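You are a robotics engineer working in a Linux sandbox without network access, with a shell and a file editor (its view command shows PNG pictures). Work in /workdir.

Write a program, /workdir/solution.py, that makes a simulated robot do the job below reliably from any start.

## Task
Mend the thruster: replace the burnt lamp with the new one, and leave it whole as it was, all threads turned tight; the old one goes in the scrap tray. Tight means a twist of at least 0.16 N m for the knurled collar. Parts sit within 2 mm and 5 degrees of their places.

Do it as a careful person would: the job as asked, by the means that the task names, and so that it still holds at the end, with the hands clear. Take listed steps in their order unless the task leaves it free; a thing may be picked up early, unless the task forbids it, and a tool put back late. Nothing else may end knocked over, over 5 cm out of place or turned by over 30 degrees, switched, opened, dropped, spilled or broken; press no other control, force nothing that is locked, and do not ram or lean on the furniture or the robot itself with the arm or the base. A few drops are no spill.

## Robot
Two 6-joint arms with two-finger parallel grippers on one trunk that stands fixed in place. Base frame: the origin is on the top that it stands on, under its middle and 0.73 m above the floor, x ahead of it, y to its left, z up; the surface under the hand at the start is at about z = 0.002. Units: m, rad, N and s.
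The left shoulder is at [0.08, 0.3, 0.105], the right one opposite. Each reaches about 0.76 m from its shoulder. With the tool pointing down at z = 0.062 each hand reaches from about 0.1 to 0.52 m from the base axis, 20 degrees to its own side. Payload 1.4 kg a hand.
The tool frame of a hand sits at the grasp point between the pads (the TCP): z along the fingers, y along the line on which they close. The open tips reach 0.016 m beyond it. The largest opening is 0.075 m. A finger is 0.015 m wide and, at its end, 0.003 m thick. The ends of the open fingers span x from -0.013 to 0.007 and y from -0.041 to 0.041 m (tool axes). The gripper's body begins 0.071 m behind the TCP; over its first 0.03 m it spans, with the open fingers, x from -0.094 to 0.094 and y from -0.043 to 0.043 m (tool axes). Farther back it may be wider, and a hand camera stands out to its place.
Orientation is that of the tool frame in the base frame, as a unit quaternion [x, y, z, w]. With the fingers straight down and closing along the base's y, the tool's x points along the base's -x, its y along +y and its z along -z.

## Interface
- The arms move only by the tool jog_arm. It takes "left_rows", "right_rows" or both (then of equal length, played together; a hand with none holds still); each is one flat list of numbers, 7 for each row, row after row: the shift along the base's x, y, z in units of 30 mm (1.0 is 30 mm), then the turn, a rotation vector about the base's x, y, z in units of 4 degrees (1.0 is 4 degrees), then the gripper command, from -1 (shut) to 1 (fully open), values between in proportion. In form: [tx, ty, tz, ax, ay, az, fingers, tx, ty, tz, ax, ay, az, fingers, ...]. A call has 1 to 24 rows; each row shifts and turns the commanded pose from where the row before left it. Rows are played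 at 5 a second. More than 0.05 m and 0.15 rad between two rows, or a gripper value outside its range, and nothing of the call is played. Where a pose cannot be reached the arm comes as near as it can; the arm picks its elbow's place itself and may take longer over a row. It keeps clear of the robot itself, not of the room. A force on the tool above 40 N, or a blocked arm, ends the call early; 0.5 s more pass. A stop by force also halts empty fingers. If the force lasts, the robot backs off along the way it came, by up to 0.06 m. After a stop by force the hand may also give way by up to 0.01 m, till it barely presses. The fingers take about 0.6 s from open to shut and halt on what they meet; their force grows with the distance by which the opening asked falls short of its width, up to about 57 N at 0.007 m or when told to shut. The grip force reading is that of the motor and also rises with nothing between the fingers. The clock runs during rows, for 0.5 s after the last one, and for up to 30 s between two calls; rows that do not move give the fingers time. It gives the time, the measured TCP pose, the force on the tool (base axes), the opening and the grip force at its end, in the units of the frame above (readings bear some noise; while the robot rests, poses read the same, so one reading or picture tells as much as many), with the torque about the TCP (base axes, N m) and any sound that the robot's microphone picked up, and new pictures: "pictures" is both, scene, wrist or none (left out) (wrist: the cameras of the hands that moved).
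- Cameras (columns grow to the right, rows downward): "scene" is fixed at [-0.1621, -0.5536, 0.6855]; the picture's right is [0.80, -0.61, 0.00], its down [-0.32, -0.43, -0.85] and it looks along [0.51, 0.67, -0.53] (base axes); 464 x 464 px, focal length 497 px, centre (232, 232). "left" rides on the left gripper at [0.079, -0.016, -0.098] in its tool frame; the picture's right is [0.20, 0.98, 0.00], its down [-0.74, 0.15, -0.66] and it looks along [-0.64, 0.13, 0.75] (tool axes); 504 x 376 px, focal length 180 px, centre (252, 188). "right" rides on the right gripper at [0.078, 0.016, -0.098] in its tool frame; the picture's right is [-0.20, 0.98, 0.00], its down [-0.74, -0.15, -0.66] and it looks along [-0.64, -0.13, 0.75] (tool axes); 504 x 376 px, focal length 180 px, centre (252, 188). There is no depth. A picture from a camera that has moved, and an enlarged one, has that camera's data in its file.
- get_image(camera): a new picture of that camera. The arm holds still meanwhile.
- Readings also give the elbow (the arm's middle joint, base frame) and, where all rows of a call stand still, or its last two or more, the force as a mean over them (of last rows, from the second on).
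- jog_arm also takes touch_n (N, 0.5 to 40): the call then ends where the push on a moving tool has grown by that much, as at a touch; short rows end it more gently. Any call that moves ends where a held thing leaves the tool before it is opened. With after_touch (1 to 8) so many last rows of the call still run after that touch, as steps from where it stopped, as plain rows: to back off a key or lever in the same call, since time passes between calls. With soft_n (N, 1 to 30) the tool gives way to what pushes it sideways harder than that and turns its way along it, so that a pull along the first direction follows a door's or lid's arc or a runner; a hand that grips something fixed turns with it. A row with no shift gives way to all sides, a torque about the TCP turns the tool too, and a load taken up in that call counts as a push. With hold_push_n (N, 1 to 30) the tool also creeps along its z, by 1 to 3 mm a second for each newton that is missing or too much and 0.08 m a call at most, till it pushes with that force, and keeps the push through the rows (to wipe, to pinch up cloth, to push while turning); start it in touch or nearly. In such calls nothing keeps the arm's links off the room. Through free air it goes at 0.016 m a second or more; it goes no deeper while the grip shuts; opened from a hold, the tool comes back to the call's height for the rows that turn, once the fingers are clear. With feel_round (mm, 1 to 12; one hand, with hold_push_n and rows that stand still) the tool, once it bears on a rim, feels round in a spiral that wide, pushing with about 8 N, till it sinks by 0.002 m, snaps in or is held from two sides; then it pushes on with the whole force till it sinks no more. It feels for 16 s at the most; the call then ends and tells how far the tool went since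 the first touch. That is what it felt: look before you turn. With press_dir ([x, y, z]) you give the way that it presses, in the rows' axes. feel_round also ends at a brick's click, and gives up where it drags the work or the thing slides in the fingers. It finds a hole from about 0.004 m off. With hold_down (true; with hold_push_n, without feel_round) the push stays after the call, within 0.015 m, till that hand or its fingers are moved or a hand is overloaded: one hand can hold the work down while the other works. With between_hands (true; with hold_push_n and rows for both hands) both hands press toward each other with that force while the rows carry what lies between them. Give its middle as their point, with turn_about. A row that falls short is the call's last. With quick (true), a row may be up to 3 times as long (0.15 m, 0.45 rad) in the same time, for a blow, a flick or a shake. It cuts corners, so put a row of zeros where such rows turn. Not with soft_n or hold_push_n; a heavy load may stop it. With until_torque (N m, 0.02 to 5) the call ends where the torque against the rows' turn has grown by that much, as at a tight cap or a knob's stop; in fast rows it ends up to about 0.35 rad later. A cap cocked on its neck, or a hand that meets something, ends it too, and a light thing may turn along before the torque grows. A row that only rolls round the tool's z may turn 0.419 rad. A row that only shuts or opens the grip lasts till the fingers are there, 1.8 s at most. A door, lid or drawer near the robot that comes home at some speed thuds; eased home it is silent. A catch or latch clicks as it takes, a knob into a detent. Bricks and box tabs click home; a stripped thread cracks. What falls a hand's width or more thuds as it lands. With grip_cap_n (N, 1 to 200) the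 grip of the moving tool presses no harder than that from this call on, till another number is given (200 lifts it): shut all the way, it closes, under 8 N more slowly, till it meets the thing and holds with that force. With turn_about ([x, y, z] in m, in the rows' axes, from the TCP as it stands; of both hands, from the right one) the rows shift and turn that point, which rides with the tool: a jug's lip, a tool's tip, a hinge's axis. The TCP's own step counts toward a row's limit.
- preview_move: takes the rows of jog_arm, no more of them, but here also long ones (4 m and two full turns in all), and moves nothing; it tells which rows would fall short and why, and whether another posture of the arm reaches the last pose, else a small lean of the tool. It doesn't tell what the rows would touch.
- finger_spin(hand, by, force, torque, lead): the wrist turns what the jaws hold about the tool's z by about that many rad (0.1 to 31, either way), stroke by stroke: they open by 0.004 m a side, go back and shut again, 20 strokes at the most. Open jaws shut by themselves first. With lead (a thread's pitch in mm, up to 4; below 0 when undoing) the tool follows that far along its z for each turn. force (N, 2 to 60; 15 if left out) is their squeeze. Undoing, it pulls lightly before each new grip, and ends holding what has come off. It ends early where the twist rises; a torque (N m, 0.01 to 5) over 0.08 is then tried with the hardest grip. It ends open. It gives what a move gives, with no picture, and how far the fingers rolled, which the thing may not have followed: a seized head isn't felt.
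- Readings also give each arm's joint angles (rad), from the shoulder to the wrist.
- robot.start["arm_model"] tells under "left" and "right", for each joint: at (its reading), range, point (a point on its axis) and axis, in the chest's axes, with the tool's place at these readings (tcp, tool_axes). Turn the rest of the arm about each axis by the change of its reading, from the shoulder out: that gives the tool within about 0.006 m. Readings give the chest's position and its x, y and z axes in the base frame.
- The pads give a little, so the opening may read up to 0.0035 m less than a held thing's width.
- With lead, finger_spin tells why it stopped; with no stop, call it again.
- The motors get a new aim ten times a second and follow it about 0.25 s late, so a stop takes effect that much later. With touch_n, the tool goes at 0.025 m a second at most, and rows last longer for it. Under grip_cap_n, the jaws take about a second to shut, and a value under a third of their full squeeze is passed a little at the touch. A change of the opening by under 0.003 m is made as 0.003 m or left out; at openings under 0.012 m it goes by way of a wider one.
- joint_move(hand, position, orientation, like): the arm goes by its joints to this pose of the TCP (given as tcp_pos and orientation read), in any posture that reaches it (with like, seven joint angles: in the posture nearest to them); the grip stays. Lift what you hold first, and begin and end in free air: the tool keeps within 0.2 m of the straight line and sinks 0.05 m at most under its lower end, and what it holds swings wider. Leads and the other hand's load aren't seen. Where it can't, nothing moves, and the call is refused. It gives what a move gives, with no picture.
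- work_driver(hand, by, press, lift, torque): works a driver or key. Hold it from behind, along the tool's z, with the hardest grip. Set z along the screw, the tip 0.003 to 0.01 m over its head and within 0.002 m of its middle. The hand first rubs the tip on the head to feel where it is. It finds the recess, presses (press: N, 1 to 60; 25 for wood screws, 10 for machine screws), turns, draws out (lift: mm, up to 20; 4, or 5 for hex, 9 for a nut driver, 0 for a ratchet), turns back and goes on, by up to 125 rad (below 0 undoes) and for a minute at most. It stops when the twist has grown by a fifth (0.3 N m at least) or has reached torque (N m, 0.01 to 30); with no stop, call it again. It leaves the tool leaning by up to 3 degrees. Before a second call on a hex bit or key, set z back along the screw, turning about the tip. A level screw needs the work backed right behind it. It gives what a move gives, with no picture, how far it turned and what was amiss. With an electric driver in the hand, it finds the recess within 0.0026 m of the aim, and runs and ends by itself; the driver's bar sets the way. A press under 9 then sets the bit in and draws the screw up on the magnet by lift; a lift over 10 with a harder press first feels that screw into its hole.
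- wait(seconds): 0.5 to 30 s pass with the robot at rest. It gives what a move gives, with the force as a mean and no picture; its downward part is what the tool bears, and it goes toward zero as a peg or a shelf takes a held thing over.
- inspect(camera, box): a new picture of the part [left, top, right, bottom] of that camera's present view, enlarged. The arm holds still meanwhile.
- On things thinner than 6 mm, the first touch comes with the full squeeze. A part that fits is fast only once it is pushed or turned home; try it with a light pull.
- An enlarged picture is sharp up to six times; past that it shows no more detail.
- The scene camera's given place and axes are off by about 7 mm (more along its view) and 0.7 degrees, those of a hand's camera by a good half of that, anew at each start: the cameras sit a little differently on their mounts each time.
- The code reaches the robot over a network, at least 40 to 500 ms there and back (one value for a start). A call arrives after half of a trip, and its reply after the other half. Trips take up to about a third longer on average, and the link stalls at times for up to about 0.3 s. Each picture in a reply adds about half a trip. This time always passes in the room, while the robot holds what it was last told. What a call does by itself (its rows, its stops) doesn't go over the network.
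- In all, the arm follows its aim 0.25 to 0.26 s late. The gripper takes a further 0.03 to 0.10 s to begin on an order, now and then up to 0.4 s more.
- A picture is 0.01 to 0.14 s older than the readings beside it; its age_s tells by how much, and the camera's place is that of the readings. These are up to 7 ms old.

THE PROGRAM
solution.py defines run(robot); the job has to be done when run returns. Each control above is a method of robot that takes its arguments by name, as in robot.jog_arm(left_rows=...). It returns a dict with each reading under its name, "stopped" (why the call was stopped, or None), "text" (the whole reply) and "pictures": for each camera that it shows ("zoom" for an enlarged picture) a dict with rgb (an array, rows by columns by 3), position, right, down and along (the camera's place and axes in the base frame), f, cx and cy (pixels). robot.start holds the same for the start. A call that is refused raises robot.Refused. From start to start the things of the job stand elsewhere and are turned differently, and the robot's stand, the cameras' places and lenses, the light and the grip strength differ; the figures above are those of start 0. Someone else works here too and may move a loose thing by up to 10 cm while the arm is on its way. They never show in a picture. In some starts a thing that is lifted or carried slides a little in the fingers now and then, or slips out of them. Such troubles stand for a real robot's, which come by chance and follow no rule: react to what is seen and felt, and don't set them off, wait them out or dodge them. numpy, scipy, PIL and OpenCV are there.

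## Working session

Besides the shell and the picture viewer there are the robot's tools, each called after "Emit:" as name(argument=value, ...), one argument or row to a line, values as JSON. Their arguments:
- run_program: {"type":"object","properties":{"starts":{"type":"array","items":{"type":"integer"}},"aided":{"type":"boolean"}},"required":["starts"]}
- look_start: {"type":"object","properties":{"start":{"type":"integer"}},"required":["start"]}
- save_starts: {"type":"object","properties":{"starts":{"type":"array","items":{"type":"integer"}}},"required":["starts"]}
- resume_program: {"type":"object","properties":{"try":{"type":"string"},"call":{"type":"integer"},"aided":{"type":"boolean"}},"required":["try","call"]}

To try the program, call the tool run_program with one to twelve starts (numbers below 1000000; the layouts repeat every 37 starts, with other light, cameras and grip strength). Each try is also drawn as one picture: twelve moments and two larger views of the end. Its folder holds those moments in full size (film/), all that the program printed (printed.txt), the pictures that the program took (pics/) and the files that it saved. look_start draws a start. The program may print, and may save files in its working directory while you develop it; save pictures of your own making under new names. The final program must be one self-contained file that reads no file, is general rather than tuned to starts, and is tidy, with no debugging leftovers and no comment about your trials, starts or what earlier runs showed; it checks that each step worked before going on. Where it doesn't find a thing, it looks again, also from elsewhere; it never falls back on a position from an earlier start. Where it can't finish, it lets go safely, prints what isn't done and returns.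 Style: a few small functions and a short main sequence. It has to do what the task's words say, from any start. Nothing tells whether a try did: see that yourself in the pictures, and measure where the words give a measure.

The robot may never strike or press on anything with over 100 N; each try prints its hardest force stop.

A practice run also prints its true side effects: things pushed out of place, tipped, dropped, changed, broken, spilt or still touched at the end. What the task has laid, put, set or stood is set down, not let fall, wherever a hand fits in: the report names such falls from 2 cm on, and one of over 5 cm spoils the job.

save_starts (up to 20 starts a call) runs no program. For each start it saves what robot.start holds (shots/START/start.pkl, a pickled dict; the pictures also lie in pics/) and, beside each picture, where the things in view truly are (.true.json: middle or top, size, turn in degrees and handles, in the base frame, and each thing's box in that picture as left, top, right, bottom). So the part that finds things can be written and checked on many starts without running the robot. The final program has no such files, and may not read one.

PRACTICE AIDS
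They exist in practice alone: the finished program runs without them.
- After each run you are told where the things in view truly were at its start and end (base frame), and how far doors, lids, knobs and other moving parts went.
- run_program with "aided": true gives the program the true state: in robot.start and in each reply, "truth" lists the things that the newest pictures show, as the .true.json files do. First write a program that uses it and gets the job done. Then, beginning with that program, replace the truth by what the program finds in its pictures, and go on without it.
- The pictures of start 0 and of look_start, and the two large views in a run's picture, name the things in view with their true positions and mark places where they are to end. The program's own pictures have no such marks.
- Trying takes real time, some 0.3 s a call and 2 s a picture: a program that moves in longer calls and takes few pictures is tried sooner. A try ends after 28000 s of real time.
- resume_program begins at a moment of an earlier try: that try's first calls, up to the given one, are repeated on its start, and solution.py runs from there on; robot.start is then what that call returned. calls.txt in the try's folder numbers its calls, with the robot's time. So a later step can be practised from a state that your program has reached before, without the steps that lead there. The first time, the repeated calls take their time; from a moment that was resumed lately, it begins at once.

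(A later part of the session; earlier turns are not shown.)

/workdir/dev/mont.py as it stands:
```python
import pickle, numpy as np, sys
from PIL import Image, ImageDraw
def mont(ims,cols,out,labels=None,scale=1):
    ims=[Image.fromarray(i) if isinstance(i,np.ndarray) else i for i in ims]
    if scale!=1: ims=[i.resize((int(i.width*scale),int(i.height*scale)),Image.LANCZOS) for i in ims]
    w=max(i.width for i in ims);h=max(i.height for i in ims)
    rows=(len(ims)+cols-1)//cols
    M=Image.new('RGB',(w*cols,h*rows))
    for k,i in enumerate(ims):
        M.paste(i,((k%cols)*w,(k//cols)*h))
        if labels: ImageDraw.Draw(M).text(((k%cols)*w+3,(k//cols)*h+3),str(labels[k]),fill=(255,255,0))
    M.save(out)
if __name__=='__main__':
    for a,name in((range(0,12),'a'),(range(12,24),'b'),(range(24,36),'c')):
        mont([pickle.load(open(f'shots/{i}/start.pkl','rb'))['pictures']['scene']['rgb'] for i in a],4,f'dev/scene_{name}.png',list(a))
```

```bash
cd /workdir; sed -n 330,900p dev/prog.py
```

```text
    def chain(self, q):
        pose, links = np.eye(4), []
        for axis, point, angle in zip(self.axes, self.points, q - self.home):
            links.append((pose[:3, :3] @ axis, apply(pose, point)))
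            axes = turn(axis * angle)
            pose = pose @ frame(point - axes @ point, axes)
        return pose @ self.tool, links

    def pose(self, q):
        return self.chain(q)[0]

    def elbow(self, q):
        return self.chain(q)[1][2][1]

    def joints(self, pose, q):
        for _ in range(30):
            now, links = self.chain(q)
            jacobian = np.array([np.r_[np.cross(axis, now[:3, 3] - point), axis] for axis, point in links]).T
            step = np.linalg.solve(jacobian, gap(now, pose))
            q = q + step * min(1, 0.4 / (np.abs(step).max() + 1e-12))
            q[2] = max(q[2], 0.2)  # the elbow keeps its bend
            if np.abs(step).max() < 1e-4:
                break
        return q


class Hand:
    """The left hand in the mat's frame. q are the joints as read, aim as commanded; bias makes either true."""

    def __init__(self, robot):
        self.robot, self.arm = robot, Arm(robot.start["arm_model"]["left"], robot.start["chest position"])
        self.shoulder, self.mount = self.arm.points[0, :2], frame(CAMERA_AT, CAMERA_AXES)
        self.lens, self.origin = robot.start["pictures"]["left"], None
        self.q, self.bias, self.jaws, self.idle = self.arm.home, np.zeros(6), 1.0, 0.0
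        self.read(robot.start)
        self.aim, self.camera_to_tool = self.q, np.linalg.inv(camera_pose(self.lens)) @ self.pose

    def read(self, reply):
        pose = frame(reply["left_tcp_pos"], Rot.from_quat(reply["left_orientation"]).as_matrix())
        self.q, self.width = self.arm.joints(pose, self.q), reply["left_width"]
        self.force, self.torque = reply["left_force"][2], reply["left_ft_torque"][2]

    @property
    def pose(self):
        return self.arm.pose(self.q + self.bias)

    @property
    def goal(self):
        return self.arm.pose(self.aim + self.bias)

    def stance(self, place, spin=0.0, lean=LEAN):
        """The pose with the pads' ends at this place, leaning outward and then spun about the vertical."""
        out = place[:2] - self.shoulder
        axes = turn(UP * (np.arctan2(out[1], out[0]) + spin)) @ turn([0, np.pi - lean, 0])
        return frame(place - axes @ PAD, axes)

    def overhead(self, pose):
        """The way-point over a pose: high enough to clear the thruster, and not too near the shoulder."""
        pad = apply(pose, PAD)
        outward = (pad[:2] - self.shoulder) * max(0, 0.17 / apart(pad, self.shoulder) - 1)
        return moved(pose, [*outward, max(0, TRAVEL_Z - pad[2])])

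    def too_far(self, pose):
        return np.linalg.norm(apply(pose, WRIST) - [*self.shoulder, self.arm.points[1, 2]]) > STRETCH

    def can_reach(self, pose):
        if self.too_far(pose):
            return False
        q = self.arm.joints(pose, self.arm.home) - self.bias
        return (q > self.arm.range[:, 0] + 0.03).all() and (q < self.arm.range[:, 1] - 0.03).all()

    def reach(self, pose):
        """The joint readings for this pose; the tool leans farther outward where the arm's limits demand it."""
        out, q = np.r_[pose[:2, 3] - self.shoulder, 0], self.aim + self.bias
        for _ in range(150):
            if not self.too_far(pose):
                q = self.arm.joints(pose, q)
                if q[3] - self.bias[3] < self.arm.range[3, 1] - 0.015:
                    return q - self.bias
            pose = moved(pose, np.r_[0, 0, 0, 0.005 * np.cross(out, UP) / np.linalg.norm(out)])
        raise Trouble("a place is out of reach")

    def follow(self, poses, rest=0, **options):
        """Plays a row for each pose, or several for a long step. Returns whether the arm got through them."""
        rows = []
        for pose in poses:
            last, self.aim = self.arm.pose(self.aim), self.reach(pose)
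            step = gap(last, self.arm.pose(self.aim))
            n = int(max(np.linalg.norm(step[:3]) / 0.04, np.linalg.norm(step[3:]) / 0.14)) + 1
            rows += [*step[:3] / n / 0.03, *np.degrees(step[3:]) / n / 4, self.jaws] * n
        rows = [float(x) for x in rows + [0, 0, 0, 0, 0, 0, self.jaws] * rest]
        for first in range(0, len(rows), 7 * 24):
            reply = self.robot.jog_arm(left_rows=rows[first:first + 7 * 24], pictures="none", **options)
            self.read(reply)
            if reply["stopped"] or "out of reach" in reply["text"]:
                self.aim = self.q
                return False
        return True

    def move(self, pose, pace=0.025):
        start, self.aim = self.pose, self.q
        step = gap(start, pose)
        n = int(max(np.linalg.norm(step[:3]) / pace, np.linalg.norm(step[3:]) / 0.11)) + 1
        through = self.follow([moved(start, step * (i + 1) / n) for i in range(n)], rest=1)
        self.idle += 0.2 * through * (self.force - self.idle)
        return through

    def swing(self, centre, angle, rise=0.0, **options):
        """Turns the hand about the vertical through centre; it rises during the first rows."""
        start, n = moved(self.goal, -centre), int(abs(angle) / 0.12) + 1
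        return self.follow([frame(centre + UP * rise * min(1, i / 3), turn(UP * angle * i / n)) @ start
                            for i in range(1, n + 1)], **options)

    def settle(self, pose, within=0.0007):
        """Makes up for what the soft joints fall short."""
        for _ in range(8):
            miss = gap(self.pose, pose)
            if np.linalg.norm(miss[:3] * [1, 1, 0.7]) < within and np.linalg.norm(miss[3:]) < 0.015:
                return
            self.follow([moved(self.goal, 0.8 * miss)])

    def steer(self, pose, step, patience=2):
        """Goes straight up or down to the pose, step by step, till something bears against it so many times.
        Returns the height that is left."""
        way, load = np.sign(gap(self.pose, pose)[2]), 0
        for _ in range(60):
            miss = gap(self.pose, pose)
            if way * miss[2] < 0 or patience == 0:
                break
            ahead = 0 if load > 3 else way * min(step, max(0.002, way * miss[2] / 2))
            if not self.follow([moved(self.goal, np.r_[0.5 * miss[:2], ahead, 0.3 * miss[3:]])]):
                break
            load = way * (self.idle - self.force)
            patience -= load > 3 and way * (miss[2] - gap(self.pose, pose)[2]) < 0.0007
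        return way * gap(self.pose, pose)[2]

    def grip(self, width, force=20):
        self.jaws = 2 * min(width, OPEN) / OPEN - 1
        self.follow([self.goal], rest=3, grip_cap_n=force)

    def view(self, picture):
        self.q = self.arm.joints(camera_pose(picture) @ self.camera_to_tool, self.q)
        return View(picture, self.pose @ self.mount)

    def look(self):
        """A whole picture; where it shows enough of the mat, it corrects the hand's pose."""
        view = self.view(self.robot.get_image(camera="left")["pictures"]["left"])
        off = fit_to_ruling(view, np.zeros(2) if self.origin is None else self.origin)
        view.sure = off is not None
        if not view.sure:
            view.pose = self.pose @ self.mount
            return view
        if self.origin is None:
            self.origin, off = off, 0
        view.pose[:2, 3] -= off
        self.bias = self.arm.joints(view.pose @ np.linalg.inv(self.mount), self.q + self.bias) - self.q
        return view

    def zoom(self, points):
        """An enlarged picture that takes in these points."""
        whole = View(self.lens, self.pose @ self.mount)
        uv = whole.pixel(points)
        half = whole.size / 2 * np.clip((np.ptp(uv, axis=0) / whole.size).max(), 1 / 6, 1)
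        middle = np.clip((uv.min(0) + uv.max(0)) / 2, half, whole.size - half)
        box = [round(x) for x in np.r_[middle - half, middle + half]]
        return self.view(self.robot.inspect(camera="left", box=box)["pictures"]["zoom"])

    def find_eye(self):
        view = self.zoom(apply(self.pose, [PAD + [0, y, 0] for y in (-0.06, 0.06)]))
        view.pose = frame(CAMERA_AT, CAMERA_AXES)
        return eye_from_fingertips(view, self.width)


# ---------------------------------------------------------------- the bench

class Bench:
    """Where the things are: at has the parts' poses, stack names those on the thruster, hold is the held one's pose
    in the tool's axes, and bare marks the cells of PLAN that were seen as bare mat."""

    def __init__(self, hand):
        self.hand, self.at, self.tray = hand, {}, None
        self.stack, self.held, self.hold = ["neck", "burnt lamp", "cage", "dome", "collar"], None, None
        self.least_width, self.bare = 0, np.zeros(PLAN.shape[:2], bool)

    def place(self, name):
        return self.at[name][:3, 3]

    def seat(self, name):
        return self.place("neck") + UP * PARTS[name].seat

    def move_thruster(self, place):
        for name in self.stack:
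            self.at[name] = frame([*place[:2], self.place(name)[2] if name in self.at else NECK_Z + PARTS[name].seat])

    def measure(self, name, reach=0.005, guess=None, loose=False):
        """Looks for a part near its last place or a guess, and notes where it is. Returns whether it was there."""
        hand, profile = self.hand, PARTS[name].profile
        if self.held:
            self.at[self.held] = hand.pose @ self.hold
        guess = self.at[name] if guess is None else guess
        radius, top = profile.max(0) + [reach, 0.002]
        rim = [(radius * np.cos(a), radius * np.sin(a), z) for a in np.arange(0, 6.2, 0.5) for z in (-0.004, top)]
        others = [(PARTS[other].profile, pose) for other, pose in self.at.items()
                  if other != name and apart(pose[:3, 3], guess[:3, 3]) < 0.08]
        view, fits = hand.zoom(apply(guess, rim)), []
        for drop in (0, 0.003, -0.003, 0.006, 0.009) if loose else (0,):
            fits.append(fit_part(view, profile, moved(guess, -drop * UP), reach, others, loose))
            pose, share = max(fits, key=lambda fit: fit[1])
            if share > 0.52:
                break
        if share < 0.4:
            return False
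        self.at[name] = pose
        if name == self.held:
            self.hold = np.linalg.inv(hand.pose) @ pose
        return True

    def corner(self):
        """Where the leaflet (x) and the wall (y) stand, just beyond the mat's far left corner."""
        return PLAN[self.bare.sum(1) > 40][-1, self.bare.sum(0) > 40][-1, :2] + 0.05

    def room(self, pose):
        """How far the hand, and its camera's line of sight, stay from the thruster, the shoulder and the corner."""
        hull = apply(pose, HULL)
        columns = (self.place("neck"), 0.03, 0.165), (self.hand.shoulder, 0.06, 0.2)
        gaps = [apart(hull[hull[:, 2] < top], middle).min(initial=1) - radius for middle, radius, top in columns]
        return min(*gaps, *self.corner() - hull[:, :2].max(0))

    def best_spin(self, place):
        """The hand's spin for work at this place on the bench."""
        def merit(spin):
            low, high = (hand.stance(place + UP * z, spin) for z in (0.005, 0.04))
            if not (hand.can_reach(low) and hand.can_reach(high)):
                return -1 - abs(spin)
            elbow = max(hand.arm.elbow(hand.reach(pose))[1] for pose in (low, hand.overhead(low)))
            return min(self.room(low), self.corner()[1] - ELBOW - elbow, 0.025) - 0.003 * abs(spin)

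        hand = self.hand
        return max(np.radians(range(-105, 106, 15)), key=merit)

    def travel(self, pose):
        """Takes the hand to a pose by way of the height that clears the thruster."""
        hand = self.hand
        way = [hand.overhead(hand.pose), hand.overhead(pose)] if apart(hand.pose[:3, 3], pose[:3, 3]) > 0.02 else []
        for stop in way + [pose]:
            if np.abs(gap(hand.pose, stop)).max() > 0.002 and not hand.move(stop):
                self.feel_held()
                raise Trouble("the arm was stopped on its way")

    def feel_held(self):
        if self.held and self.hand.width < self.least_width:
            name, self.held = self.held, None
            if name in self.stack:
                self.at[name] = frame(self.seat(name))
            else:
                self.at.pop(name)
            raise Missed(f"the {name} slipped out of the fingers")

    def see_held(self):
        self.feel_held()
        if not any(self.measure(self.held, reach, loose=True) for reach in (0.004, 0.012)):
            raise Trouble(f"the {self.held} can't be made out in the hand")

    def carrying(self, place, spin=0.0):
        """The hand's pose that has the held part upright with its foot at this place."""
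        pose = self.hand.stance(place, spin)
        axes = turn(np.cross((pose @ self.hold)[:3, 2], UP)) @ pose[:3, :3]
        return frame(place - axes @ self.hold[:3, 3], axes)

    def lookouts(self):
        """Views of the bench from one place after another."""
        for radius, *angles in LOOKOUTS:
            bearing, spin, lean = np.radians([*angles, 12])
            out = radius * np.array([np.cos(bearing), np.sin(bearing)])
            self.travel(self.hand.stance(np.r_[self.hand.shoulder + out, 0.185], spin, lean))
            view = self.hand.look()
            if view.sure:
                self.bare |= view.sample(view.mat(), PLAN + UP * MAT_Z) > 0.5
                yield view

    def spot(self, view, name):
        """Tries the places at which the view shows a part's colour. Returns whether the part is at one of them."""
        part, mounted = PARTS[name], name == "head" or name in self.stack
        spots = coloured_spots(view, part, NECK_Z + part.seat if mounted else MAT_Z)
        found = any(self.measure(name, 0.014, frame(spot)) for spot in spots)
        if found and mounted:
            self.move_thruster(self.at.pop(name)[:3, 3])
        return found

    def search(self, name):
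        if not any(self.spot(view, name) for view in self.lookouts()):
            raise Trouble(f"the {name} is nowhere to be seen")

    def search_tray(self):
        self.tray = next((tray for tray in map(tray_in, self.lookouts()) if tray is not None), None)
        if self.tray is None:
            raise Trouble("the scrap tray is nowhere to be seen")

    def free_spot(self):
        """A place on the bare mat, near the thruster, with room for a part and the hand."""
        bare = cv2.morphologyEx(self.bare.astype(np.uint8), cv2.MORPH_CLOSE, np.ones((4, 4)))
        for name in set(self.at) - {self.held}:
            bare[apart(PLAN, self.place(name)) < 0.035] = 0
        bare[apart(PLAN, self.tray) < 0.06] = 0
        clear = cv2.distanceTransform(bare, cv2.DIST_L2, 5)[::5, ::5] * 0.002
        spots = PLAN[::5, ::5] + UP * MAT_Z
        usable = (clear > 0.04) & (abs(apart(spots, self.hand.shoulder) - 0.33) < 0.11)
        if not usable.any():
            raise Trouble("the mat has no room for a part")
        return max(zip(spots[usable], clear[usable]), key=lambda c: min(c[1], 0.055) - 0.05 * apart(
            c[0], self.place("neck")) + min(self.room(self.hand.stance(c[0])), 0.04) / 2)[0]


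# ---------------------------------------------------------------- the job

def survey(bench):
    """Finds the camera's place on the hand, the thruster, the new lamp, the tray and the bare mat."""
    hand, eyes, eye = bench.hand, [], None
    hand.move(hand.stance(np.r_[hand.pose[:2, 3], 0.195], lean=np.radians(20)))
    for count, view in enumerate(bench.lookouts(), 1):
        if "neck" not in bench.at:
            bench.spot(view, "head")
        if "new lamp" not in bench.at:
            bench.spot(view, "new lamp")
        if bench.tray is None:
            bench.tray = tray_in(view)
        if eye is None and (new := hand.find_eye()) is not None:
            eye = next(((new + old) / 2 for old in eyes if np.linalg.norm(new - old) < 0.0008), None)
            eyes.append(new)
        if count > 3 and eye is not None and bench.tray is not None and {"neck", "new lamp"} <= set(bench.at):
            hand.mount = frame(eye, CAMERA_AXES)
            hand.look()
            return
    raise Trouble("not all of them are to be seen")


def close_in(bench, name, spin=None):
    """Brings the open fingers round a part, looking at it on the way."""
    hand, part = bench.hand, PARTS[name]
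    radius, top = part.profile.max(0)
    if name not in bench.at:
        bench.search(name)
    if spin is None:
        spin = 0 if name in bench.stack else bench.best_spin(bench.place(name))
    bench.travel(hand.stance(bench.place(name) + UP * max(0.05, top + 0.025), spin))
    hand.grip(2 * radius + 0.018)
    for height, reach in ((top + 0.01, 0.014), (part.grip + 0.004, 0.006), (part.grip, 0.005)):
        hand.look()
        if not bench.measure(name, reach, frame(bench.place(name)), loose=name == "collar" or name not in bench.stack):
            hand.move(moved(hand.pose, UP * 0.02))
            bench.search("head" if name == "collar" and name in bench.stack else name)
            raise Missed(f"the {name} has moved")
        pose = hand.stance(bench.place(name) + UP * height, spin)
        hand.settle(pose) if height == part.grip else hand.move(pose, 0.01)


def shut_on(bench, name, force=20):
    hand = bench.hand
    hand.grip(0, force)
    bench.held, bench.hold = name, np.linalg.inv(hand.pose) @ bench.at[name]
    bench.least_width = max(hand.width - 0.005, 1.4 * PARTS[name].profile[0, 0])
    bench.feel_held()


def let_go(bench):
    name, bench.held = bench.held, None
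    bench.at[name] = bench.hand.pose @ bench.hold
    bench.hand.grip(bench.hand.width + 0.013)


def stroke_span(bench):
    """How far the hand can swing each way while it holds the collar."""
    hand, place = bench.hand, bench.seat("collar") + UP * (THREAD + 0.01)
    spans = np.radians([60, 50, 40, 30])
    return next((a for a in spans if all(hand.can_reach(hand.stance(place, s)) for s in (-a, a))), spans[-1])


def regrip(bench, spin, force=20):
    """Lets go of the collar, swings back and grips it anew. Returns how far it stands above its seat."""
    hand = bench.hand
    let_go(bench)
    axes = hand.stance(bench.place("collar"), spin)[:3, :3] @ hand.pose[:3, :3].T
    hand.swing(bench.place("collar"), Rot.from_matrix(axes).as_rotvec()[2])
    hand.look()
    if not bench.measure("collar", 0.008, frame([*bench.place("neck")[:2], bench.place("collar")[2]]), loose=True):
        raise Trouble("the collar can't be made out on the neck")
    bench.move_thruster(bench.place("collar"))
    hand.settle(hand.stance(bench.place("collar") + UP * PARTS["collar"].grip, spin), 0.001)
    shut_on(bench, "collar", force)
    return bench.place("collar")[2] - bench.seat("collar")[2]


def unscrew(bench):
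    """Turns the collar, stroke by stroke, till a light pull lifts it."""
    hand, span, height, force = bench.hand, stroke_span(bench), 0, 20
    close_in(bench, "collar", -span)
    shut_on(bench, "collar", force)
    for _ in range(30):
        near_end = height + 0.002 * span / np.pi > THREAD - 0.0001
        hand.swing(bench.place("collar"), 2 * span, 0.003, **{"until_torque": 0.25} if near_end else {})
        if near_end and hand.steer(moved(hand.pose, UP * 0.007), 0.002) < 0.002:
            hand.swing(bench.place("collar"), -span)
            return
        before, height = height, regrip(bench, -span, force)
        force = 20 if height > before + 0.0002 else 35
    raise Trouble("the collar doesn't come off")


def pick_up(bench, name):
    hand, mounted = bench.hand, name in bench.stack
    if mounted and name == "collar":
        unscrew(bench)
    else:
        close_in(bench, name)
        shut_on(bench, name)
    if mounted:
        left = hand.steer(bench.carrying(bench.place(name) + UP * 0.035), 0.005)
        bench.feel_held()
        if left > 0.01:
            raise Trouble(f"the {name} is stuck")
        bench.stack.remove(name)
    else:
        hand.move(moved(hand.pose, UP * 0.035), 0.01)
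    bench.see_held()


def hover(bench, place):
    """Carries the held part over a place on the bench. Returns the hand's spin and what it sees there."""
    spin = bench.best_spin(place)
    bench.travel(bench.carrying(place + UP * 0.085, spin))
    return spin, bench.hand.look()


def set_down(bench, place, spin):
    hand, name = bench.hand, bench.held
    bench.travel(bench.carrying(place + UP * 0.02, spin))
    hand.look()
    bench.see_held()
    left = hand.steer(bench.carrying(place - UP * 0.001, spin), 0.005)
    bench.feel_held()
    if left > 0.005:
        raise Trouble(f"something is in the way of the {name}")
    let_go(bench)
    hand.move(moved(hand.pose, UP * 0.05), 0.012)
    hand.look()
    if not bench.measure(name, 0.008, frame([*bench.place(name)[:2], place[2]])):
        bench.at.pop(name)


def park(bench):
    """Stands the held part on the bare mat."""
    while True:
        place = bench.free_spot()
        spin, view = hover(bench, place)
        near = apart(PLAN, place) < 0.028
        if view.sample(view.mat(), PLAN + UP * MAT_Z)[near].mean() > 0.93:
            return set_down(bench, place, spin)
        bench.bare[near] = False


def scrap(bench):
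    """Stands the held part in the tray."""
    for _ in range(4):
        spin, view = hover(bench, bench.tray)
        tray = tray_in(view)
        if tray is None:
            bench.search_tray()
        elif apart(tray, bench.tray) > 0.015:
            bench.tray = tray
        else:
            return set_down(bench, tray, spin)
    raise Trouble("the scrap tray can't be reached")


def lower_onto_neck(bench, rest):
    """Lowers the held part along the neck's axis till its foot rests so far over the neck's top."""
    hand = bench.hand
    clear = {"dome": 0.03, "collar": 0.042}.get(bench.held, 0.02)
    for _ in range(8):
        bench.travel(bench.carrying(bench.place("neck") + UP * clear))
        hand.look()
        bench.see_held()
        if not bench.measure("neck", 0.012):
            bench.search("neck")
            continue
        hand.settle(bench.carrying(bench.place("neck") + UP * clear), 0.0012)
        left = hand.steer(bench.carrying(bench.place("neck") + UP * (rest - 0.002)), 0.003, patience=5)
        bench.feel_held()
        if left < 0.004:
            return
        hand.steer(bench.carrying(bench.place("neck") + UP * clear), 0.006)
    raise Trouble(f"the {bench.held} doesn't go down to its place")


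def mount(bench):
    """Seats the held part on the thruster and checks that it is centred."""
    hand, name = bench.hand, bench.held
    lower_onto_neck(bench, PARTS[name].seat)
    let_go(bench)
    bench.stack.append(name)
    bench.at[name] = frame(bench.seat(name))
    hand.move(moved(hand.pose, UP * 0.045), 0.01)
    hand.look()
    if not (bench.measure("neck") and bench.measure(name)) or apart(bench.place(name), bench.place("neck")) > 0.002:
        raise Missed(f"the {name} is not on its seat")


def nip_up(bench, span, idle):
    """Turns the collar in small steps. Returns whether it has come to its stop with a firm twist."""
    twists = []
    for _ in range(int(2 * span / 0.07)):
        bench.hand.swing(bench.place("collar"), -0.07)
        twists.append(bench.hand.torque - idle)
        if np.sum(np.array(twists) > 0.33) > 1 or np.sum(np.array(twists) > 0.2) > 6:
            return True
    return False


def screw_on(bench):
    """Sets the held collar on the thread and turns it tight."""
    hand, span, height = bench.hand, stroke_span(bench), THREAD
    lower_onto_neck(bench, PARTS["collar"].seat + THREAD)
    bench.stack.append("collar")
    bench.at["collar"] = hand.pose @ bench.hold
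    hand.swing(bench.place("collar"), -span, until_torque=0.25)
    idle = [hand.torque]
    for _ in range(30):
        height = regrip(bench, span, 20 if height > 0.002 else 35)
        if height > 0.0011:
            hand.swing(bench.place("collar"), -2 * span, -0.002, until_torque=0.25)
            idle.append(hand.torque)
        elif nip_up(bench, span, np.median(idle)):
            let_go(bench)
            hand.move(moved(hand.pose, UP * 0.06), 0.01)
            return
    raise Trouble("the collar doesn't turn tight")


def carry(bench, name, deliver):
    """Picks a part up and delivers it; begins again where it has moved, slipped or come to sit askew."""
    for _ in range(6):
        try:
            pick_up(bench, name)
            return deliver(bench)
        except Missed as miss:
            print(f"Once more: {miss}.")
    raise Trouble(f"the {name} keeps getting away")


def withdraw(bench):
    """Sets down what the hand still holds and takes it clear of the work."""
    hand = bench.hand
    try:
        if bench.held and bench.held not in bench.stack:
            park(bench)
    except (Trouble, Missed) as trouble:
        print(f"Can't set the part down: {trouble}.")
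    hand.grip(hand.width + 0.013)
    hand.move(moved(hand.pose, UP * max(0, 0.21 - hand.pose[2, 3])), 0.012)


STEPS = [
    ("find the thruster, the new lamp and the scrap tray", survey),
    ("take the collar off", carry, "collar", park),
    ("take the dome off", carry, "dome", park),
    ("take the cage off", carry, "cage", park),
    ("put the burnt lamp in the scrap tray", carry, "burnt lamp", scrap),
    ("put the new lamp in", carry, "new lamp", mount),
    ("put the cage back", carry, "cage", mount),
    ("put the dome back", carry, "dome", mount),
```

```bash
cd /workdir; sed -n 900,920p dev/prog.py; cat dev/wrap.py; cat dev/tr.py; cat solution.py; ls runs | tail -12
```

```text
    ("put the dome back", carry, "dome", mount),
    ("screw the collar tight", carry, "collar", screw_on),
]


def run(robot):
    bench = Bench(Hand(robot))
    for number, (what, step, *arguments) in enumerate(STEPS):
        try:
            step(bench, *arguments)
        except (Trouble, robot.Refused) as trouble:
            print(f"Can't {what}: {trouble}. Not done:", "; ".join(left[0] for left in STEPS[number:]))
            break
    withdraw(bench)
"""dev-only: runs prog with logging"""
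import sys, pickle, time, copy, functools, numpy as np
sys.path.insert(0,'/workdir/dev')
import prog as P
np.set_printoptions(precision=1,suppress=True,linewidth=250)
F=None; LOG=[]; LOOKS=[]; S=type('S',(),dict(n=0,truth=None,bench=None,last=None,states={},trace=None))
def out(*a): print(f'[{S.n}]',*a,file=F,flush=True)
def mm(p): return np.round(np.asarray(p)*1e3,1)
def truth(*names):
    return ' '.join(f"{t['name']}{t['centre']}y{t['yaw']:.0f}t{t['tilt']}" for t in S.truth or [] if 'centre' in t and any(n in t['name'] for n in names))
def tname(n): return {'new lamp':'lamp','neck':'body'}.get(n,n)
class Spy:
    def __init__(s,robot): s.robot=robot; s.start=robot.start; s.Refused=robot.Refused; S.truth=robot.start.get('truth')
    def __getattr__(s,name):
        def call(**kw):
            r=getattr(s.robot,name)(**kw); S.n+=1; S.last=r
            if r.get('truth'): S.truth=r['truth']
            S.elbow=max(getattr(S,'elbow',0),r.get('left_elbow',[0,0])[1])
            ex=[l for l in r['text'].split('\n') if l and not l.startswith(('t:','left_','right_','chest','left joints allow','right joints allow','head pan','truth')) and 'times; it has' not in l and not l.startswith(('hardest press','stops so far')) and l!='taken']
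            if ex or r['stopped']: out(f'  !! {name}:',r['stopped'] or '',*ex, 'w',r['left_width'])
            if S.trace is not None and name=='jog_arm': S.trace.append(r)
            return r
        return call
def hook(owner,name):
    def deco(f):
        orig=getattr(owner,name); setattr(owner,name,lambda *a,**k:f(orig,*a,**k))
    return deco
def pname(profile): return {id(P.LAMP):'lamp',id(P.CAGE):'cage',id(P.DOME):'dome',id(P.COLLAR):'collar',id(P.NECK):'neck'}[id(profile)]
@hook(P,'fit_part')
def _(o,view,profile,guess,reach,others,loose):
    T,sc=o(view,profile,guess,reach,others,loose); b=S.bench
    LOG.append(dict(n=S.n,name=S.name,view=view,guess=guess,reach=reach,others=others,loose=loose,T=T,sc=sc,held=b.held,tool=b.hand.pose,width=b.hand.width,truth=S.truth))
    extra=''
    if b.held==S.name: H=np.linalg.inv(b.hand.pose)@T; extra=f'hold{mm(H[:3,3])}{np.degrees(np.arcsin(H[:2,2]))}'
    out(f'   fit {S.name} {mm(T[:3,3])} d{mm(T[:3,3]-guess[:3,3])}',f'tilt{np.degrees(T[:2,2])}' if loose else '',f'sc{sc:.2f}',extra); return T,sc
@hook(P.Bench,'measure')
def _(o,b,name,*a,**k): S.name=name; return o(b,name,*a,**k)
@hook(P.Hand,'look')
def _(o,h):
    before=h.pose; v=o(h); d=P.gap(before,h.pose); LOOKS.append(dict(n=S.n,view=v,truth=S.truth,q=h.q,bias=h.bias,origin=h.origin))
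    if not v.sure or np.abs(d[:3]).max()>0.004: out('   look',v.sure,mm(d[:3]),np.degrees(d[3:]),'bias',np.degrees(h.bias))
    return v
@hook(P.Hand,'find_eye')
def _(o,h): e=o(h); out('   eye',None if e is None else mm(e-P.CAMERA_AT)); return e
@hook(P,'tray_in')
def _(o,v): e=o(v); out('   tray',None if e is None else mm(e)); return e
@hook(P.Bench,'best_spin')
def _(o,b,p): s=o(b,p); out('   spin',round(np.degrees(s)),'at',mm(p),'room',mm(b.room(b.hand.stance(p+P.UP*.005,s)))); return s
@hook(P.Hand,'steer')
def _(o,h,pose,*a,**k):
    S.trace=[]; left=o(h,pose,*a,**k); tr,S.trace=S.trace,None; t=[]
    for r in tr[-12:]:
        e=mm(h.arm.pose(h.arm.joints(P.frame(r['left_tcp_pos'],P.Rot.from_quat(r['left_orientation']).as_matrix()),h.q)+h.bias)[:3,3]-pose[:3,3]); t.append(f"({e[0]},{e[1]},{e[2]}|{r['left_force'][2]:.0f})")
    out('   steer',len(tr),'left',mm(left),*t); return left
@hook(P.Hand,'settle')
def _(o,h,pose,*a,**k):
    S.trace=[]; first=mm(h.pose[:3,3]-pose[:3,3]); o(h,pose,*a,**k); tr,S.trace=S.trace,None; t=[]
    if len(tr)<5: return
    for r in tr:
        e=mm(h.arm.pose(h.arm.joints(P.frame(r['left_tcp_pos'],P.Rot.from_quat(r['left_orientation']).as_matrix()),h.q)+h.bias)[:3,3]-pose[:3,3]); t.append(f"({e[0]},{e[1]},{e[2]}|{r['left_force'][2]:.0f})")
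    out('   settle',len(tr),first,*t,np.degrees(P.gap(h.pose,pose)[3:]))
@hook(P,'nip_up')
def _(o,b,span,idle):
    S.trace=[]; ok=o(b,span,idle); tr,S.trace=S.trace,None
    out('   nip',ok,'idle',round(idle,2),*[r['left_ft_torque'][2] for r in tr],truth('collar','body')); return ok
for fn in('shut_on','let_go'):
    @hook(P,fn)
    def _(o,b,*a,fn=fn,**k):
        name=b.held or a[0]; T=b.hand.torque; o(b,*a,**k); out(f'  {fn} {name} w{b.hand.width} T{T}',truth(tname(name),*(['body'] if name=='collar' else [])))
def state(b):
    return dict(n=S.n,bench={k:copy.deepcopy(v) for k,v in b.__dict__.items() if k!='hand'},hand={k:copy.deepcopy(v) for k,v in b.hand.__dict__.items() if k!='robot'})
def run(robot,resume=None,stop=None,then=None):
    """resume=(run folder, step number)"""
    global F
    F=open('trace.txt','w'); spy=Spy(robot); t0=time.time(); steps=list(P.STEPS); first=0; LOG.clear(); LOOKS.clear(); S.n=0; S.states={}; S.elbow=0
    def staged(i,st):
        def go(b,*a):
            S.bench=b; S.states[i]=state(b); out(f'STEP {i}',st[0],f'real {time.time()-t0:.0f}s',truth('body')); return st[1](b,*a)
        return (st[0],go,*st[2:])
    Bench,Hand=P.Bench,P.Hand
    if resume:
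        first=resume[1]; d=pickle.load(open(f'/workdir/runs/{resume[0]}/states.pkl','rb'))[first]; S.n=d['n']
        h=Hand.__new__(Hand); h.__dict__.update(d['hand']); h.robot=spy; h.read(robot.start)
        b=Bench(h); b.__dict__.update(d['bench']); P.Hand=lambda r:h; P.Bench=lambda h:b; S.bench=b
    P.STEPS=[staged(i,s) for i,s in enumerate(steps)][first:stop]
    try:
        if then: then(S.bench)
        else: P.run(spy)
        out('END',f'real {time.time()-t0:.0f}s','elbow',S.elbow,'corner',mm(S.bench.corner()),truth('body','lamp','cage','dome','collar','tray'))
    finally:
        P.STEPS=steps; P.Bench,P.Hand=Bench,Hand
        pickle.dump(S.states,open('states.pkl','wb')); pickle.dump(LOG,open('fits.pkl','wb')); pickle.dump(LOOKS,open('looks.pkl','wb'))
"""short digest of traces: tr.py prefix [starts]"""
import sys,glob,re
for d in sorted(glob.glob(f'/workdir/runs/{sys.argv[1]}*')):
    if len(sys.argv)>2 and d.split('start')[-1] not in sys.argv[2:]: continue
    print('==',d.split('/')[-1]); low={}; last=None
    for l in open(d+'/trace.txt'):
        l=l.rstrip()
        m=re.search(r'fit (.+?) \[.*sc(\S+)',l)
        h=re.search(r'hold\[(.*?)\]',l)
        if 'shut_on' in l: last=None
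        if h and float(m[2])>=0.4:
            z=float(h[1].split()[2]); plan={'collar':19.9,'dome':24.7,'cage':20.8}.get(m[1],27.1)
            if abs(z-(plan if last is None else last))>(3 if last is None else 1.5): print('   slid?',last,l[:140])
            last=z
        if m:
            sc=float(m[2])
            if sc>=0.4: low[m[1]]=min(low.get(m[1],1),sc)
            elif sc>0.33 or 'hold' in l: print(l[:130])
        elif 'END' in l or 'nip True' in l: print(re.sub('thruster |knurled |scrap |vane ','',re.sub(r'idle (\S+) .*((\s\S+){9} thruster body)',r'idle \1 ..\2',l))[:330])
        elif '!!' in l or 'look False' in l: print(l[:200])
        elif ' steer ' in l and float(l.split()[4])>3.5 and '|-' not in l[-8:]: print(l[:30],l[-75:])
    print('   lowest',low); print('   '+open(d+'/printed.txt').read()[-600:])
import sys; sys.path.insert(0,'/workdir/dev')
import wrap
def run(robot): wrap.run(robot)
024_start24
024_start30
025_start1
025_start17
025_start20
025_start30
026_start17
026_start18
026_start19
026_start30
026_start33
026_start36
```

```bash
cd /workdir; python3 dev/tr.py 026 30 36 18 | cut -c1-260 | head -150
```

```text
== 026_start18
   slid? 21.0 [368]    fit cage [428.3 153.8 127.5] d[-0.1  0.1 -1.7] tilt[-0.  -0.9] sc0.61 hold[ 2.5  0.5 22.7][-14.5   0.1]
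[529] END real 358s elbow 0.3313 corner [588. 478.] body[0.436, 0.153, 0.058]y-114t0 lamp[0.435, 0.153, 0.115]y50t0 dome[0.435, 0.152, 0.132]y-127t0 collar[0.372, 0.073, 0.01]y170t0 burnt lamp[0.274, 0.202, 0.016]y-121t0 tray[0.271, 0.199, 0.013]y10t0
   lowest {'new lamp': 0.6, 'head': 0.64, 'collar': 0.74, 'dome': 0.66, 'cage': 0.57, 'burnt lamp': 0.56, 'neck': 0.51}
   Can't screw the collar tight: the collar is nowhere to be seen. Not done: screw the collar tight

== 026_start30
[246]   !! jog_arm: stopped in row 4 (left hand): the held thing left the tool; the commanded pose is now the measured one stopped in row 4 (left hand): the held thing left the tool; the commanded pos
[251]    fit cage [396.  385.4   2. ] d[-2.  -2.6  0. ]  sc0.38
[312]    fit cage [ 185.6 -125.7    2. ] d[-2.4  0.3  0. ]  sc0.34
[318]    fit cage [391.5 384.8   2. ] d[-2.5 -1.2  0. ]  sc0.39
[327] END real 270s elbow 0.338 corner [498. 478.] body[0.337, 0.162, 0.058]y-43t0 lamp[0.149, 0.247, 0.012]y-7t0 cage[0.378, 0.387, 0.013]y-150t166 dome[0.28, 0.283, 0.02]y-29t0 collar[0.369, 0.283, 0.01]y30t0 burnt lamp[0.336, 0.161, 0.115]y-43t0 tray[0.199,
   lowest {'head': 0.6, 'new lamp': 0.76, 'collar': 0.72, 'dome': 0.68, 'cage': 0.56}
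   Once more: the cage slipped out of the fingers.
Can't take the cage off: the cage is nowhere to be seen. Not done: take the cage off; put the burnt lamp in the scrap tray; put the new lamp in; put the cage back; put the dome back; screw the collar tight

== 026_start36
[536] END real 390s elbow 0.331 corner [580. 488.] body[0.442, 0.238, 0.058]y-140t0 lamp[0.442, 0.238, 0.115]y-15t0 dome[0.442, 0.237, 0.132]y-147t0 collar[0.42, 0.352, 0.01]y-68t0 burnt lamp[0.303, 0.334, 0.016]y-122t0 tray[0.3, 0.333, 0.013]y-90t0
   lowest {'head': 0.68, 'new lamp': 0.56, 'collar': 0.73, 'dome': 0.72, 'cage': 0.57, 'burnt lamp': 0.54, 'neck': 0.47}
   Can't screw the collar tight: the collar is nowhere to be seen. Not done: screw the collar tight
```

```bash
cd /workdir; sed -n '/STEP 3/,$p' runs/026_start30/trace.txt | cut -c1-330 | head -50; echo; sed -n '/STEP 1/,/STEP 2/p' runs/026_start36/trace.txt | tail -12 | cut -c1-250; sed -n '/STEP 8/,$p' runs/026_start36/trace.txt | cut -c1-200 | head -40
```

```text
[217] STEP 3 take the cage off real 189s thruster body[0.337, 0.162, 0.058]y-43t0
[223]    fit cage [346.6 158.1 114. ] d[-0.1 -1.2  0. ]  sc0.87 
[226]    fit cage [346.7 158.2 114. ] d[0.2 0.1 0. ]  sc0.71 
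[229]    fit cage [346.7 158.1 114. ] d[-0.  -0.1  0. ]  sc0.66 
[231]   shut_on cage w0.029 T-0.02 vane cage[0.336, 0.161, 0.125]y-44t0
[240]    steer 9 left -1.7 (-0.3,-0.1,-30.8|-1) (0.4,-0.2,-25.3|-1) (0.3,0.2,-20.5|0) (-0.2,0.4,-15.8|-1) (-0.5,-0.3,-10.7|0) (0.0,0.2,-5.2|-0) (-0.1,-0.3,-2.5|-1) (-0.4,-0.1,-0.7|-1) (0.5,-0.4,1.7|-0)
[241]    fit cage [347.2 157.6 150.6] d[ 0.1 -0.1 -0.1] tilt[ 0.6 -0.3] sc0.56 hold[ 0.8  0.7 21.1][-15.6  -0.3]
[241]    spin 0 at [350. 370.   2.] room 48.3
[246]   !! jog_arm: stopped in row 4 (left hand): the held thing left the tool; the commanded pose is now the measured one stopped in row 4 (left hand): the held thing left the tool; the commanded pose is now the measured one w 0.0112
[251]    fit cage [396.  385.4   2. ] d[-2.  -2.6  0. ]  sc0.38 
[252]    fit cage [335.8 215.6   2. ] d[-0.2  7.6  0. ]  sc0.15 
[253]    fit cage [359.1 107.5   2. ] d[ 9.1 -4.5  0. ]  sc0.24 
[257]    fit cage [ 192.2 -125.7    2. ] d[ -1.8 -15.7   0. ]  sc0.26 
[258]    fit cage [359.6 107.1   2. ] d[ 1.6 -0.9  0. ]  sc0.18 
[259]    fit cage [396.2 385.7   2. ] d[-1.8 -2.3  0. ]  sc0.32 
[263]    fit cage [348.5 120.7   2. ] d[-11.5  12.7   0. ]  sc0.18 
[264]    fit cage [195.2 -92.8   2. ] d[ 1.2 13.2  0. ]  sc0.31 
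[265]    fit cage [329.2 215.4   2. ] d[-6.8  7.4  0. ]  sc0.12 
[269]    fit cage [394.5 386.    2. ] d[ 0.5 -0.   0. ]  sc0.21 
[270]    fit cage [338.7 217.1   2. ] d[4.7 9.1 0. ]  sc0.12 
[271]    fit cage [366.9 100.5   2. ] d[ 6.9 -3.5  0. ]  sc0.23 
[275]    fit cage [333.8 212.    2. ] d[-12.2  12.    0. ]  sc0.14 
[276]    fit cage [393.  384.7   2. ] d[-1.  -1.3  0. ]  sc0.31 
[277]    fit cage [ 629.3 -196.6    2. ] d[11.3 -8.6  0. ]  sc0.15 
[280]    look True [ 0.9 -4.3  0.4] [1.  0.2 0.3] bias [ 1.9  0.8 -1.1 -1.2 -1.   0. ]
[281]    fit cage [364.1 100.5   2. ] d[ 2.1 -9.5  0. ]  sc0.18 
[282]    fit cage [346.5 198.4   2. ] d[ 10.5 -11.6   0. ]  sc0.15 
[283]    fit cage [294.  167.7   2. ] d[-2.  -0.3  0. ]  sc0.17 
[286]    look True [4.8 4.8 0.8] [-0.2 -0.1  0.2] bias [ 0.8  0.8 -1.3 -1.2 -1.  -0.9]
[287]    fit cage [393.6 386.8   2. ] d[-0.4 -1.2  0. ]  sc0.30 
[288]    fit cage [289.3 171.    2. ] d[-6.7  1.   0. ]  sc0.17 
[289]    fit cage [338.5 214.4   2. ] d[6.5 4.4 0. ]  sc0.13 
[293]    fit cage [364.6 103.6   2. ] d[ 2.6 -4.4  0. ]  sc0.13 
[294]    fit cage [194.5 -92.4   2. ] d[2.5 5.6 0. ]  sc0.32 
[295]    fit cage [336.3 215.9   2. ] d[0.3 7.9 0. ]  sc0.13 
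[299]    fit cage [355.8 210.2   2. ] d[13.8  6.2  0. ]  sc0.17 
[300]    fit cage [365.2 101.5   2. ] d[ 3.2 -6.5  0. ]  sc0.18 
[301]    fit cage [ 409.7 -159.7    2. ] d[ 5.7 -5.7  0. ]  sc0.27 
[305]    fit cage [390.6 159.7   2. ] d[-5.4  9.7  0. ]  sc0.16 
[306]    fit cage [ 172.7 -135.9    2. ] d[-7.3 -9.9  0. ]  sc0.31 
[307]    fit cage [ 586.1 -174.9    2. ] d[-1.9  7.1  0. ]  sc0.19 
[311]    fit cage [333.4 211.8   2. ] d[-2.6  5.8  0. ]  sc0.21 
[312]    fit cage [ 185.6 -125.7    2. ] d[-2.4  0.3  0. ]  sc0.34 
[313]    fit cage [399.3 151.3   2. ] d[-4.7 -0.7  0. ]  sc0.28 
[317]    fit cage [372.6  96.1   2. ] d[ 14.6 -11.9   0. ]  sc0.16 
[318]    fit cage [391.5 384.8   2. ] d[-2.5 -1.2  0. ]  sc0.39 
[319]    fit cage [336.4 215.9   2. ] d[0.4 7.9 0. ]  sc0.13 
[323]    fit cage [347.8 121.6   2. ] d[-14.2  13.6   0. ]  sc0.15 
[324]    fit cage [329.5 215.4   2. ] d[-6.5  7.4  0. ]  sc0.15 
[325]    fit cage [290.6 164.9   2. ] d[-7.4 -5.1  0. ]  sc0.16 

[107]   let_go collar w0.0674 T0.0 thruster body[0.442, 0.238, 0.058]y-140t0 knurled collar[0.442, 0.238, 0.12]y-146t0
[110]    fit collar [431.9 245.7 112.3] d[ 0.   0.  -0.4] tilt[ 0.1 -0.1] sc0.77 
[113]   shut_on collar w0.0538 T-0.04 thruster body[0.442, 0.238, 0.058]y-140t0 knurled collar[0.442, 0.238, 0.12]y-146t0
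[118]    steer 4 left -0.8 (-0.7,-0.1,-6.4|-1) (-0.8,-0.0,-3.6|-1) (-0.3,-0.0,-1.2|-1) (-0.2,0.1,0.8|-1)
[126]    steer 7 left -0.6 (-1.0,-0.1,-20.6|0) (-0.6,-0.4,-13.8|-1) (-0.4,-0.1,-8.3|-0) (-0.8,-1.0,-4.6|-2) (-0.4,-0.9,-2.1|-1) (0.2,-0.4,-0.4|-0) (0.9,-0.5,0.6|-1)
[127]    fit collar [432.8 246.1 148.1] d[-0.1  0.9  0.1] tilt[-0.1 -0. ] sc0.79 hold[ 0.5  0.5 19.2][-15.1  -0.3]
[127]    spin 0 at [410. 360.   2.] room 41.4
[134]    fit collar [410.5 360.5  25.8] d[-0. -0.  0.] tilt[-1.   0.3] sc0.82 hold[ 0.5  0.5 19.1][-15.1  -0.3]
[142]    steer 8 left 1.1 (-0.1,0.1,19.9|0) (-1.7,-0.5,15.4|0) (0.3,-0.3,10.3|0) (-0.3,0.7,4.3|0) (0.9,-0.2,3.0|0) (0.5,-0.5,1.1|3) (0.5,-0.4,1.1|4) (0.5,-0.1,1.1|3)
[143]   let_go collar w0.0668 T0.01 thruster body[0.442, 0.238, 0.058]y-140t0 knurled collar[0.42, 0.352, 0.01]y-68t0
[146]    fit collar [410.6 359.2   2. ] d[ 0.1 -0.8  0. ]  sc0.80 
[146] STEP 2 take the dome off real 154s thruster body[0.442, 0.238, 0.058]y-140t0
[444] STEP 8 screw the collar tight real 321s thruster body[0.442, 0.238, 0.058]y-140t0
[444]    spin 0 at [410.6 359.2   2. ] room 40.5
[450]    fit collar [410.3 358.9   2.4] d[-0.3 -0.2  0.4] tilt[ 0.1 -0. ] sc0.79 
[452]    look True [19.8  0.9  0.4] [-0.1 -0.1 -0. ] bias [-1.6  3.3 -4.5  3.  -1.9  1.1]
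[453]    fit collar [412.9 356.6   1.3] d[ 2.6 -2.3 -1.2] tilt[-0.4 -1.8] sc0.15 
[453]    fit collar [415.2 356.8  -1.5] d[ 4.9 -2.1 -0.9] tilt[-2.1 -2.4] sc0.16 
[453]    fit collar [415.3 353.3   6.3] d[ 5.1 -5.6  0.9] tilt[0.2 3.1] sc0.16 
[453]    fit collar [412.9 357.8  -3. ] d[ 2.6 -1.2  0.6] tilt[-0.6 -2.8] sc0.15 
[453]    fit collar [415.9 357.   -6.5] d[ 5.7 -2.   0.1] tilt[ 0.2 -1.7] sc0.13 
[458]    look True [-17.6   7.1  -9.6] [ 0.  -0.4 -0.1] bias [-3.1 -1.4  0.9  2.  -2.1 -0.4]
[459]    fit collar [545.6  54.5   2. ] d[13.6  0.5  0. ]  sc0.16 
[460]    fit collar [382.9 239.3   2. ] d[-9.1  7.3  0. ]  sc0.14 
[461]    fit collar [ 553.  -210.5    2. ] d[  5.  -10.5   0. ]  sc0.15 
[465]    look True [-4.4 -1.1 -0.9] [ 0.2  0.  -0.1] bias [-2.2 -2.   1.5  2.1 -1.8  0.5]
[466]    fit collar [424.9 199.2   2. ] d[ 12.9 -10.8   0. ]  sc0.15 
[467]    fit collar [537.4 384.4   2. ] d[-0.6  0.4  0. ]  sc0.18 
[468]    fit collar [545.9  54.1   2. ] d[-0.1 -7.9  0. ]  sc0.17 
[471]    look True [-6.  -0.5 -2.2] [ 0.3  0.1 -0.1] bias [-0.9 -2.3  2.3  2.1 -1.3  1.7]
[472]    fit collar [414.1 198.    2. ] d[  2.1 -10.    0. ]  sc0.12 
[473]    fit collar [526.9  86.2   2. ] d[-13.1  -1.8   0. ]  sc0.15 
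[474]    fit collar [552.2 303.4   2. ] d[ 14.2 -10.6   0. ]  sc0.11 
[477]    look True [ 4.7  0.8 -1.9] [-0.4 -0.4 -0.2] bias [-1.4 -2.   2.4  1.4 -1.6  1. ]
[478]    fit collar [411.9 215.    2. ] d[-2.1  7.   0. ]  sc0.11 
[479]    fit collar [ 530.6 -197.1    2. ] d[-11.4   2.9   0. ]  sc0.19 
[480]    fit collar [546.6  53.7   2. ] d[-5.4 -8.3  0. ]  sc0.15 
[484]    fit collar [417.7 211.4   2. ] d[5.7 1.4 0. ]  sc0.11 
[485]    fit collar [618.8  22.3   2. ] d[0.8 0.3 0. ]  sc0.10 
[486]    fit collar [546.5 155.7   2. ] d[-5.5  9.7  0. ]  sc0.13 
[490]    fit collar [538.5 401.9   2. ] d[ 2.5 -0.1  0. ]  sc0.19 
[491]    fit collar [411.2 201.1   2. ] d[-2.8 -4.9  0. ]  sc0.14 
[492]    fit collar [536.  56.   2.] d[-10.  -4.   0.]  sc0.13 
[495]    look True [-2.6 -0.3 -4.7] [0.3 0.  0.1] bias [-0.8 -1.9  2.8  1.1 -1.4  1.9]
[496]    fit collar [386.6 227.9   2. ] d[-1.4 -6.1  0. ]  sc0.12 
[497]    fit collar [555.2 129.9   2. ] d[ 5.2 -2.1  0. ]  sc0.15 
[498]    fit collar [ 625.8 -188.8    2. ] d[7.8 3.2 0. ]  sc0.06 
[502]    fit collar [411.4 200.8   2. ] d[-4.6 -5.2  0. ]  sc0.10 
[503]    fit collar [555.5  53.2   2. ] d[11.5 -6.8  0. ]  sc0.13 
[504]    fit collar [ 560.  -210.7    2. ] d[ 14.  -10.7   0. ]  sc0.15 
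[508]    fit collar [403.1 213.6   2. ] d[-12.9   7.6   0. ]  sc0.09 
[509]    fit collar [387.  232.6   2. ] d[-3.  -7.4  0. ]  sc0.11 
```

```bash
cd /workdir; ls runs/026_start30 runs/026_start30/film; sed -n 236,250p runs/026_start30/calls.txt | cut -c1-260
```

```text
runs/026_start30:
calls.txt
film
film.png
fits.pkl
looks.pkl
pics
printed.txt
solution.py
states.pkl
trace.txt

runs/026_start30/film:
00_0s.png
01_22s.png
02_45s.png
03_70s.png
04_95s.png
05_121s.png
06_172s.png
07_217s.png
08_269s.png
09_333s.png
10_412s.png
11_504s.png
236 384.3 s jog_arm
237 385.4 s jog_arm
238 386.5 s jog_arm
239 387.7 s jog_arm
240 388.9 s jog_arm
241 389.3 s inspect
242 391.3 s jog_arm
243 394.2 s jog_arm
244 396.2 s jog_arm
245 396.6 s get_image
246 399.2 s jog_arm
247 401.5 s jog_arm
248 403.7 s jog_arm
249 405.0 s jog_arm
250 405.4 s get_image
```

```bash
cd /workdir; cat dev/sl.py dev/sf.py; ls runs/026_start30/pics | sed -n '60,100p' | tr '\n' ' '; python3 dev/sf.py 026_start30 'n in (241,251,259,269,276,287,318)' 4 1
```

```text
import sys; sys.path.insert(0,'/workdir/dev')
from sf import *
L=[]
for pre in sys.argv[1].split(','):
  for d in sorted(glob.glob(f'/workdir/runs/{pre}*')):
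    L+=[(d.split('start')[-1],Image.fromarray(f['view'].rgb),f['n']) for f in pickle.load(open(d+'/looks.pkl','rb')) if eval(sys.argv[2],dict(f))]
print(len(L)); L=L[:12]
mont([l[1] for l in L],int(sys.argv[3]),'/workdir/dev/m.png',[f"s{l[0]} {l[2]}" for l in L],float(sys.argv[4]))
"""show fits: sf.py run 'expr on f' [cols scale] - overlays of logged fits"""
import sys,glob,pickle,numpy as np,cv2; sys.path.insert(0,'/workdir/dev')
import prog as P
from mont import *
def draw(f,T=None):
    v=f['view']; im=cv2.resize(np.ascontiguousarray(v.rgb),None,fx=2,fy=2,interpolation=cv2.INTER_CUBIC)
    _,uv,_=P.trace(v,P.PARTS[f['name']].profile,f['T'] if T is None else T,f['others'])
    for u in uv: cv2.circle(im,tuple(np.round(u*2+0.5).astype(int)),1,(0,255,0),-1)
    return Image.fromarray(im)
def fits(run): return pickle.load(open(glob.glob(f'/workdir/runs/{run}*')[0]+'/fits.pkl','rb'))
if __name__=='__main__':
    L=[f for f in fits(sys.argv[1]) if eval(sys.argv[2],dict(f))][:12]
    mont([draw(f) for f in L],int(sys.argv[3]) if len(sys.argv)>3 else 3,'/workdir/dev/m.png',[f"{f['n']} {f['name']} {f['sc']:.2f}" for f in L],float(sys.argv[4]) if len(sys.argv)>4 else 0.6)
070_zoom.png 081_left.json 081_left.png 082_zoom.json 082_zoom.png 094_left.json 094_left.png 095_zoom.json 095_zoom.png 106_left.json 106_left.png 107_zoom.json 107_zoom.png 115_left.json 115_left.png 116_zoom.json 116_zoom.png 126_left.json 126_left.png 127_zoom.json 127_zoom.png 137_left.json 137_left.png 138_zoom.json 138_zoom.png 148_left.json 148_left.png 149_zoom.json 149_zoom.png 161_left.json 161_left.png 162_zoom.json 162_zoom.png 181_zoom.json 181_zoom.png 186_left.json 186_left.png 188_left.json 188_left.png 189_zoom.json 189_zoom.png 
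```

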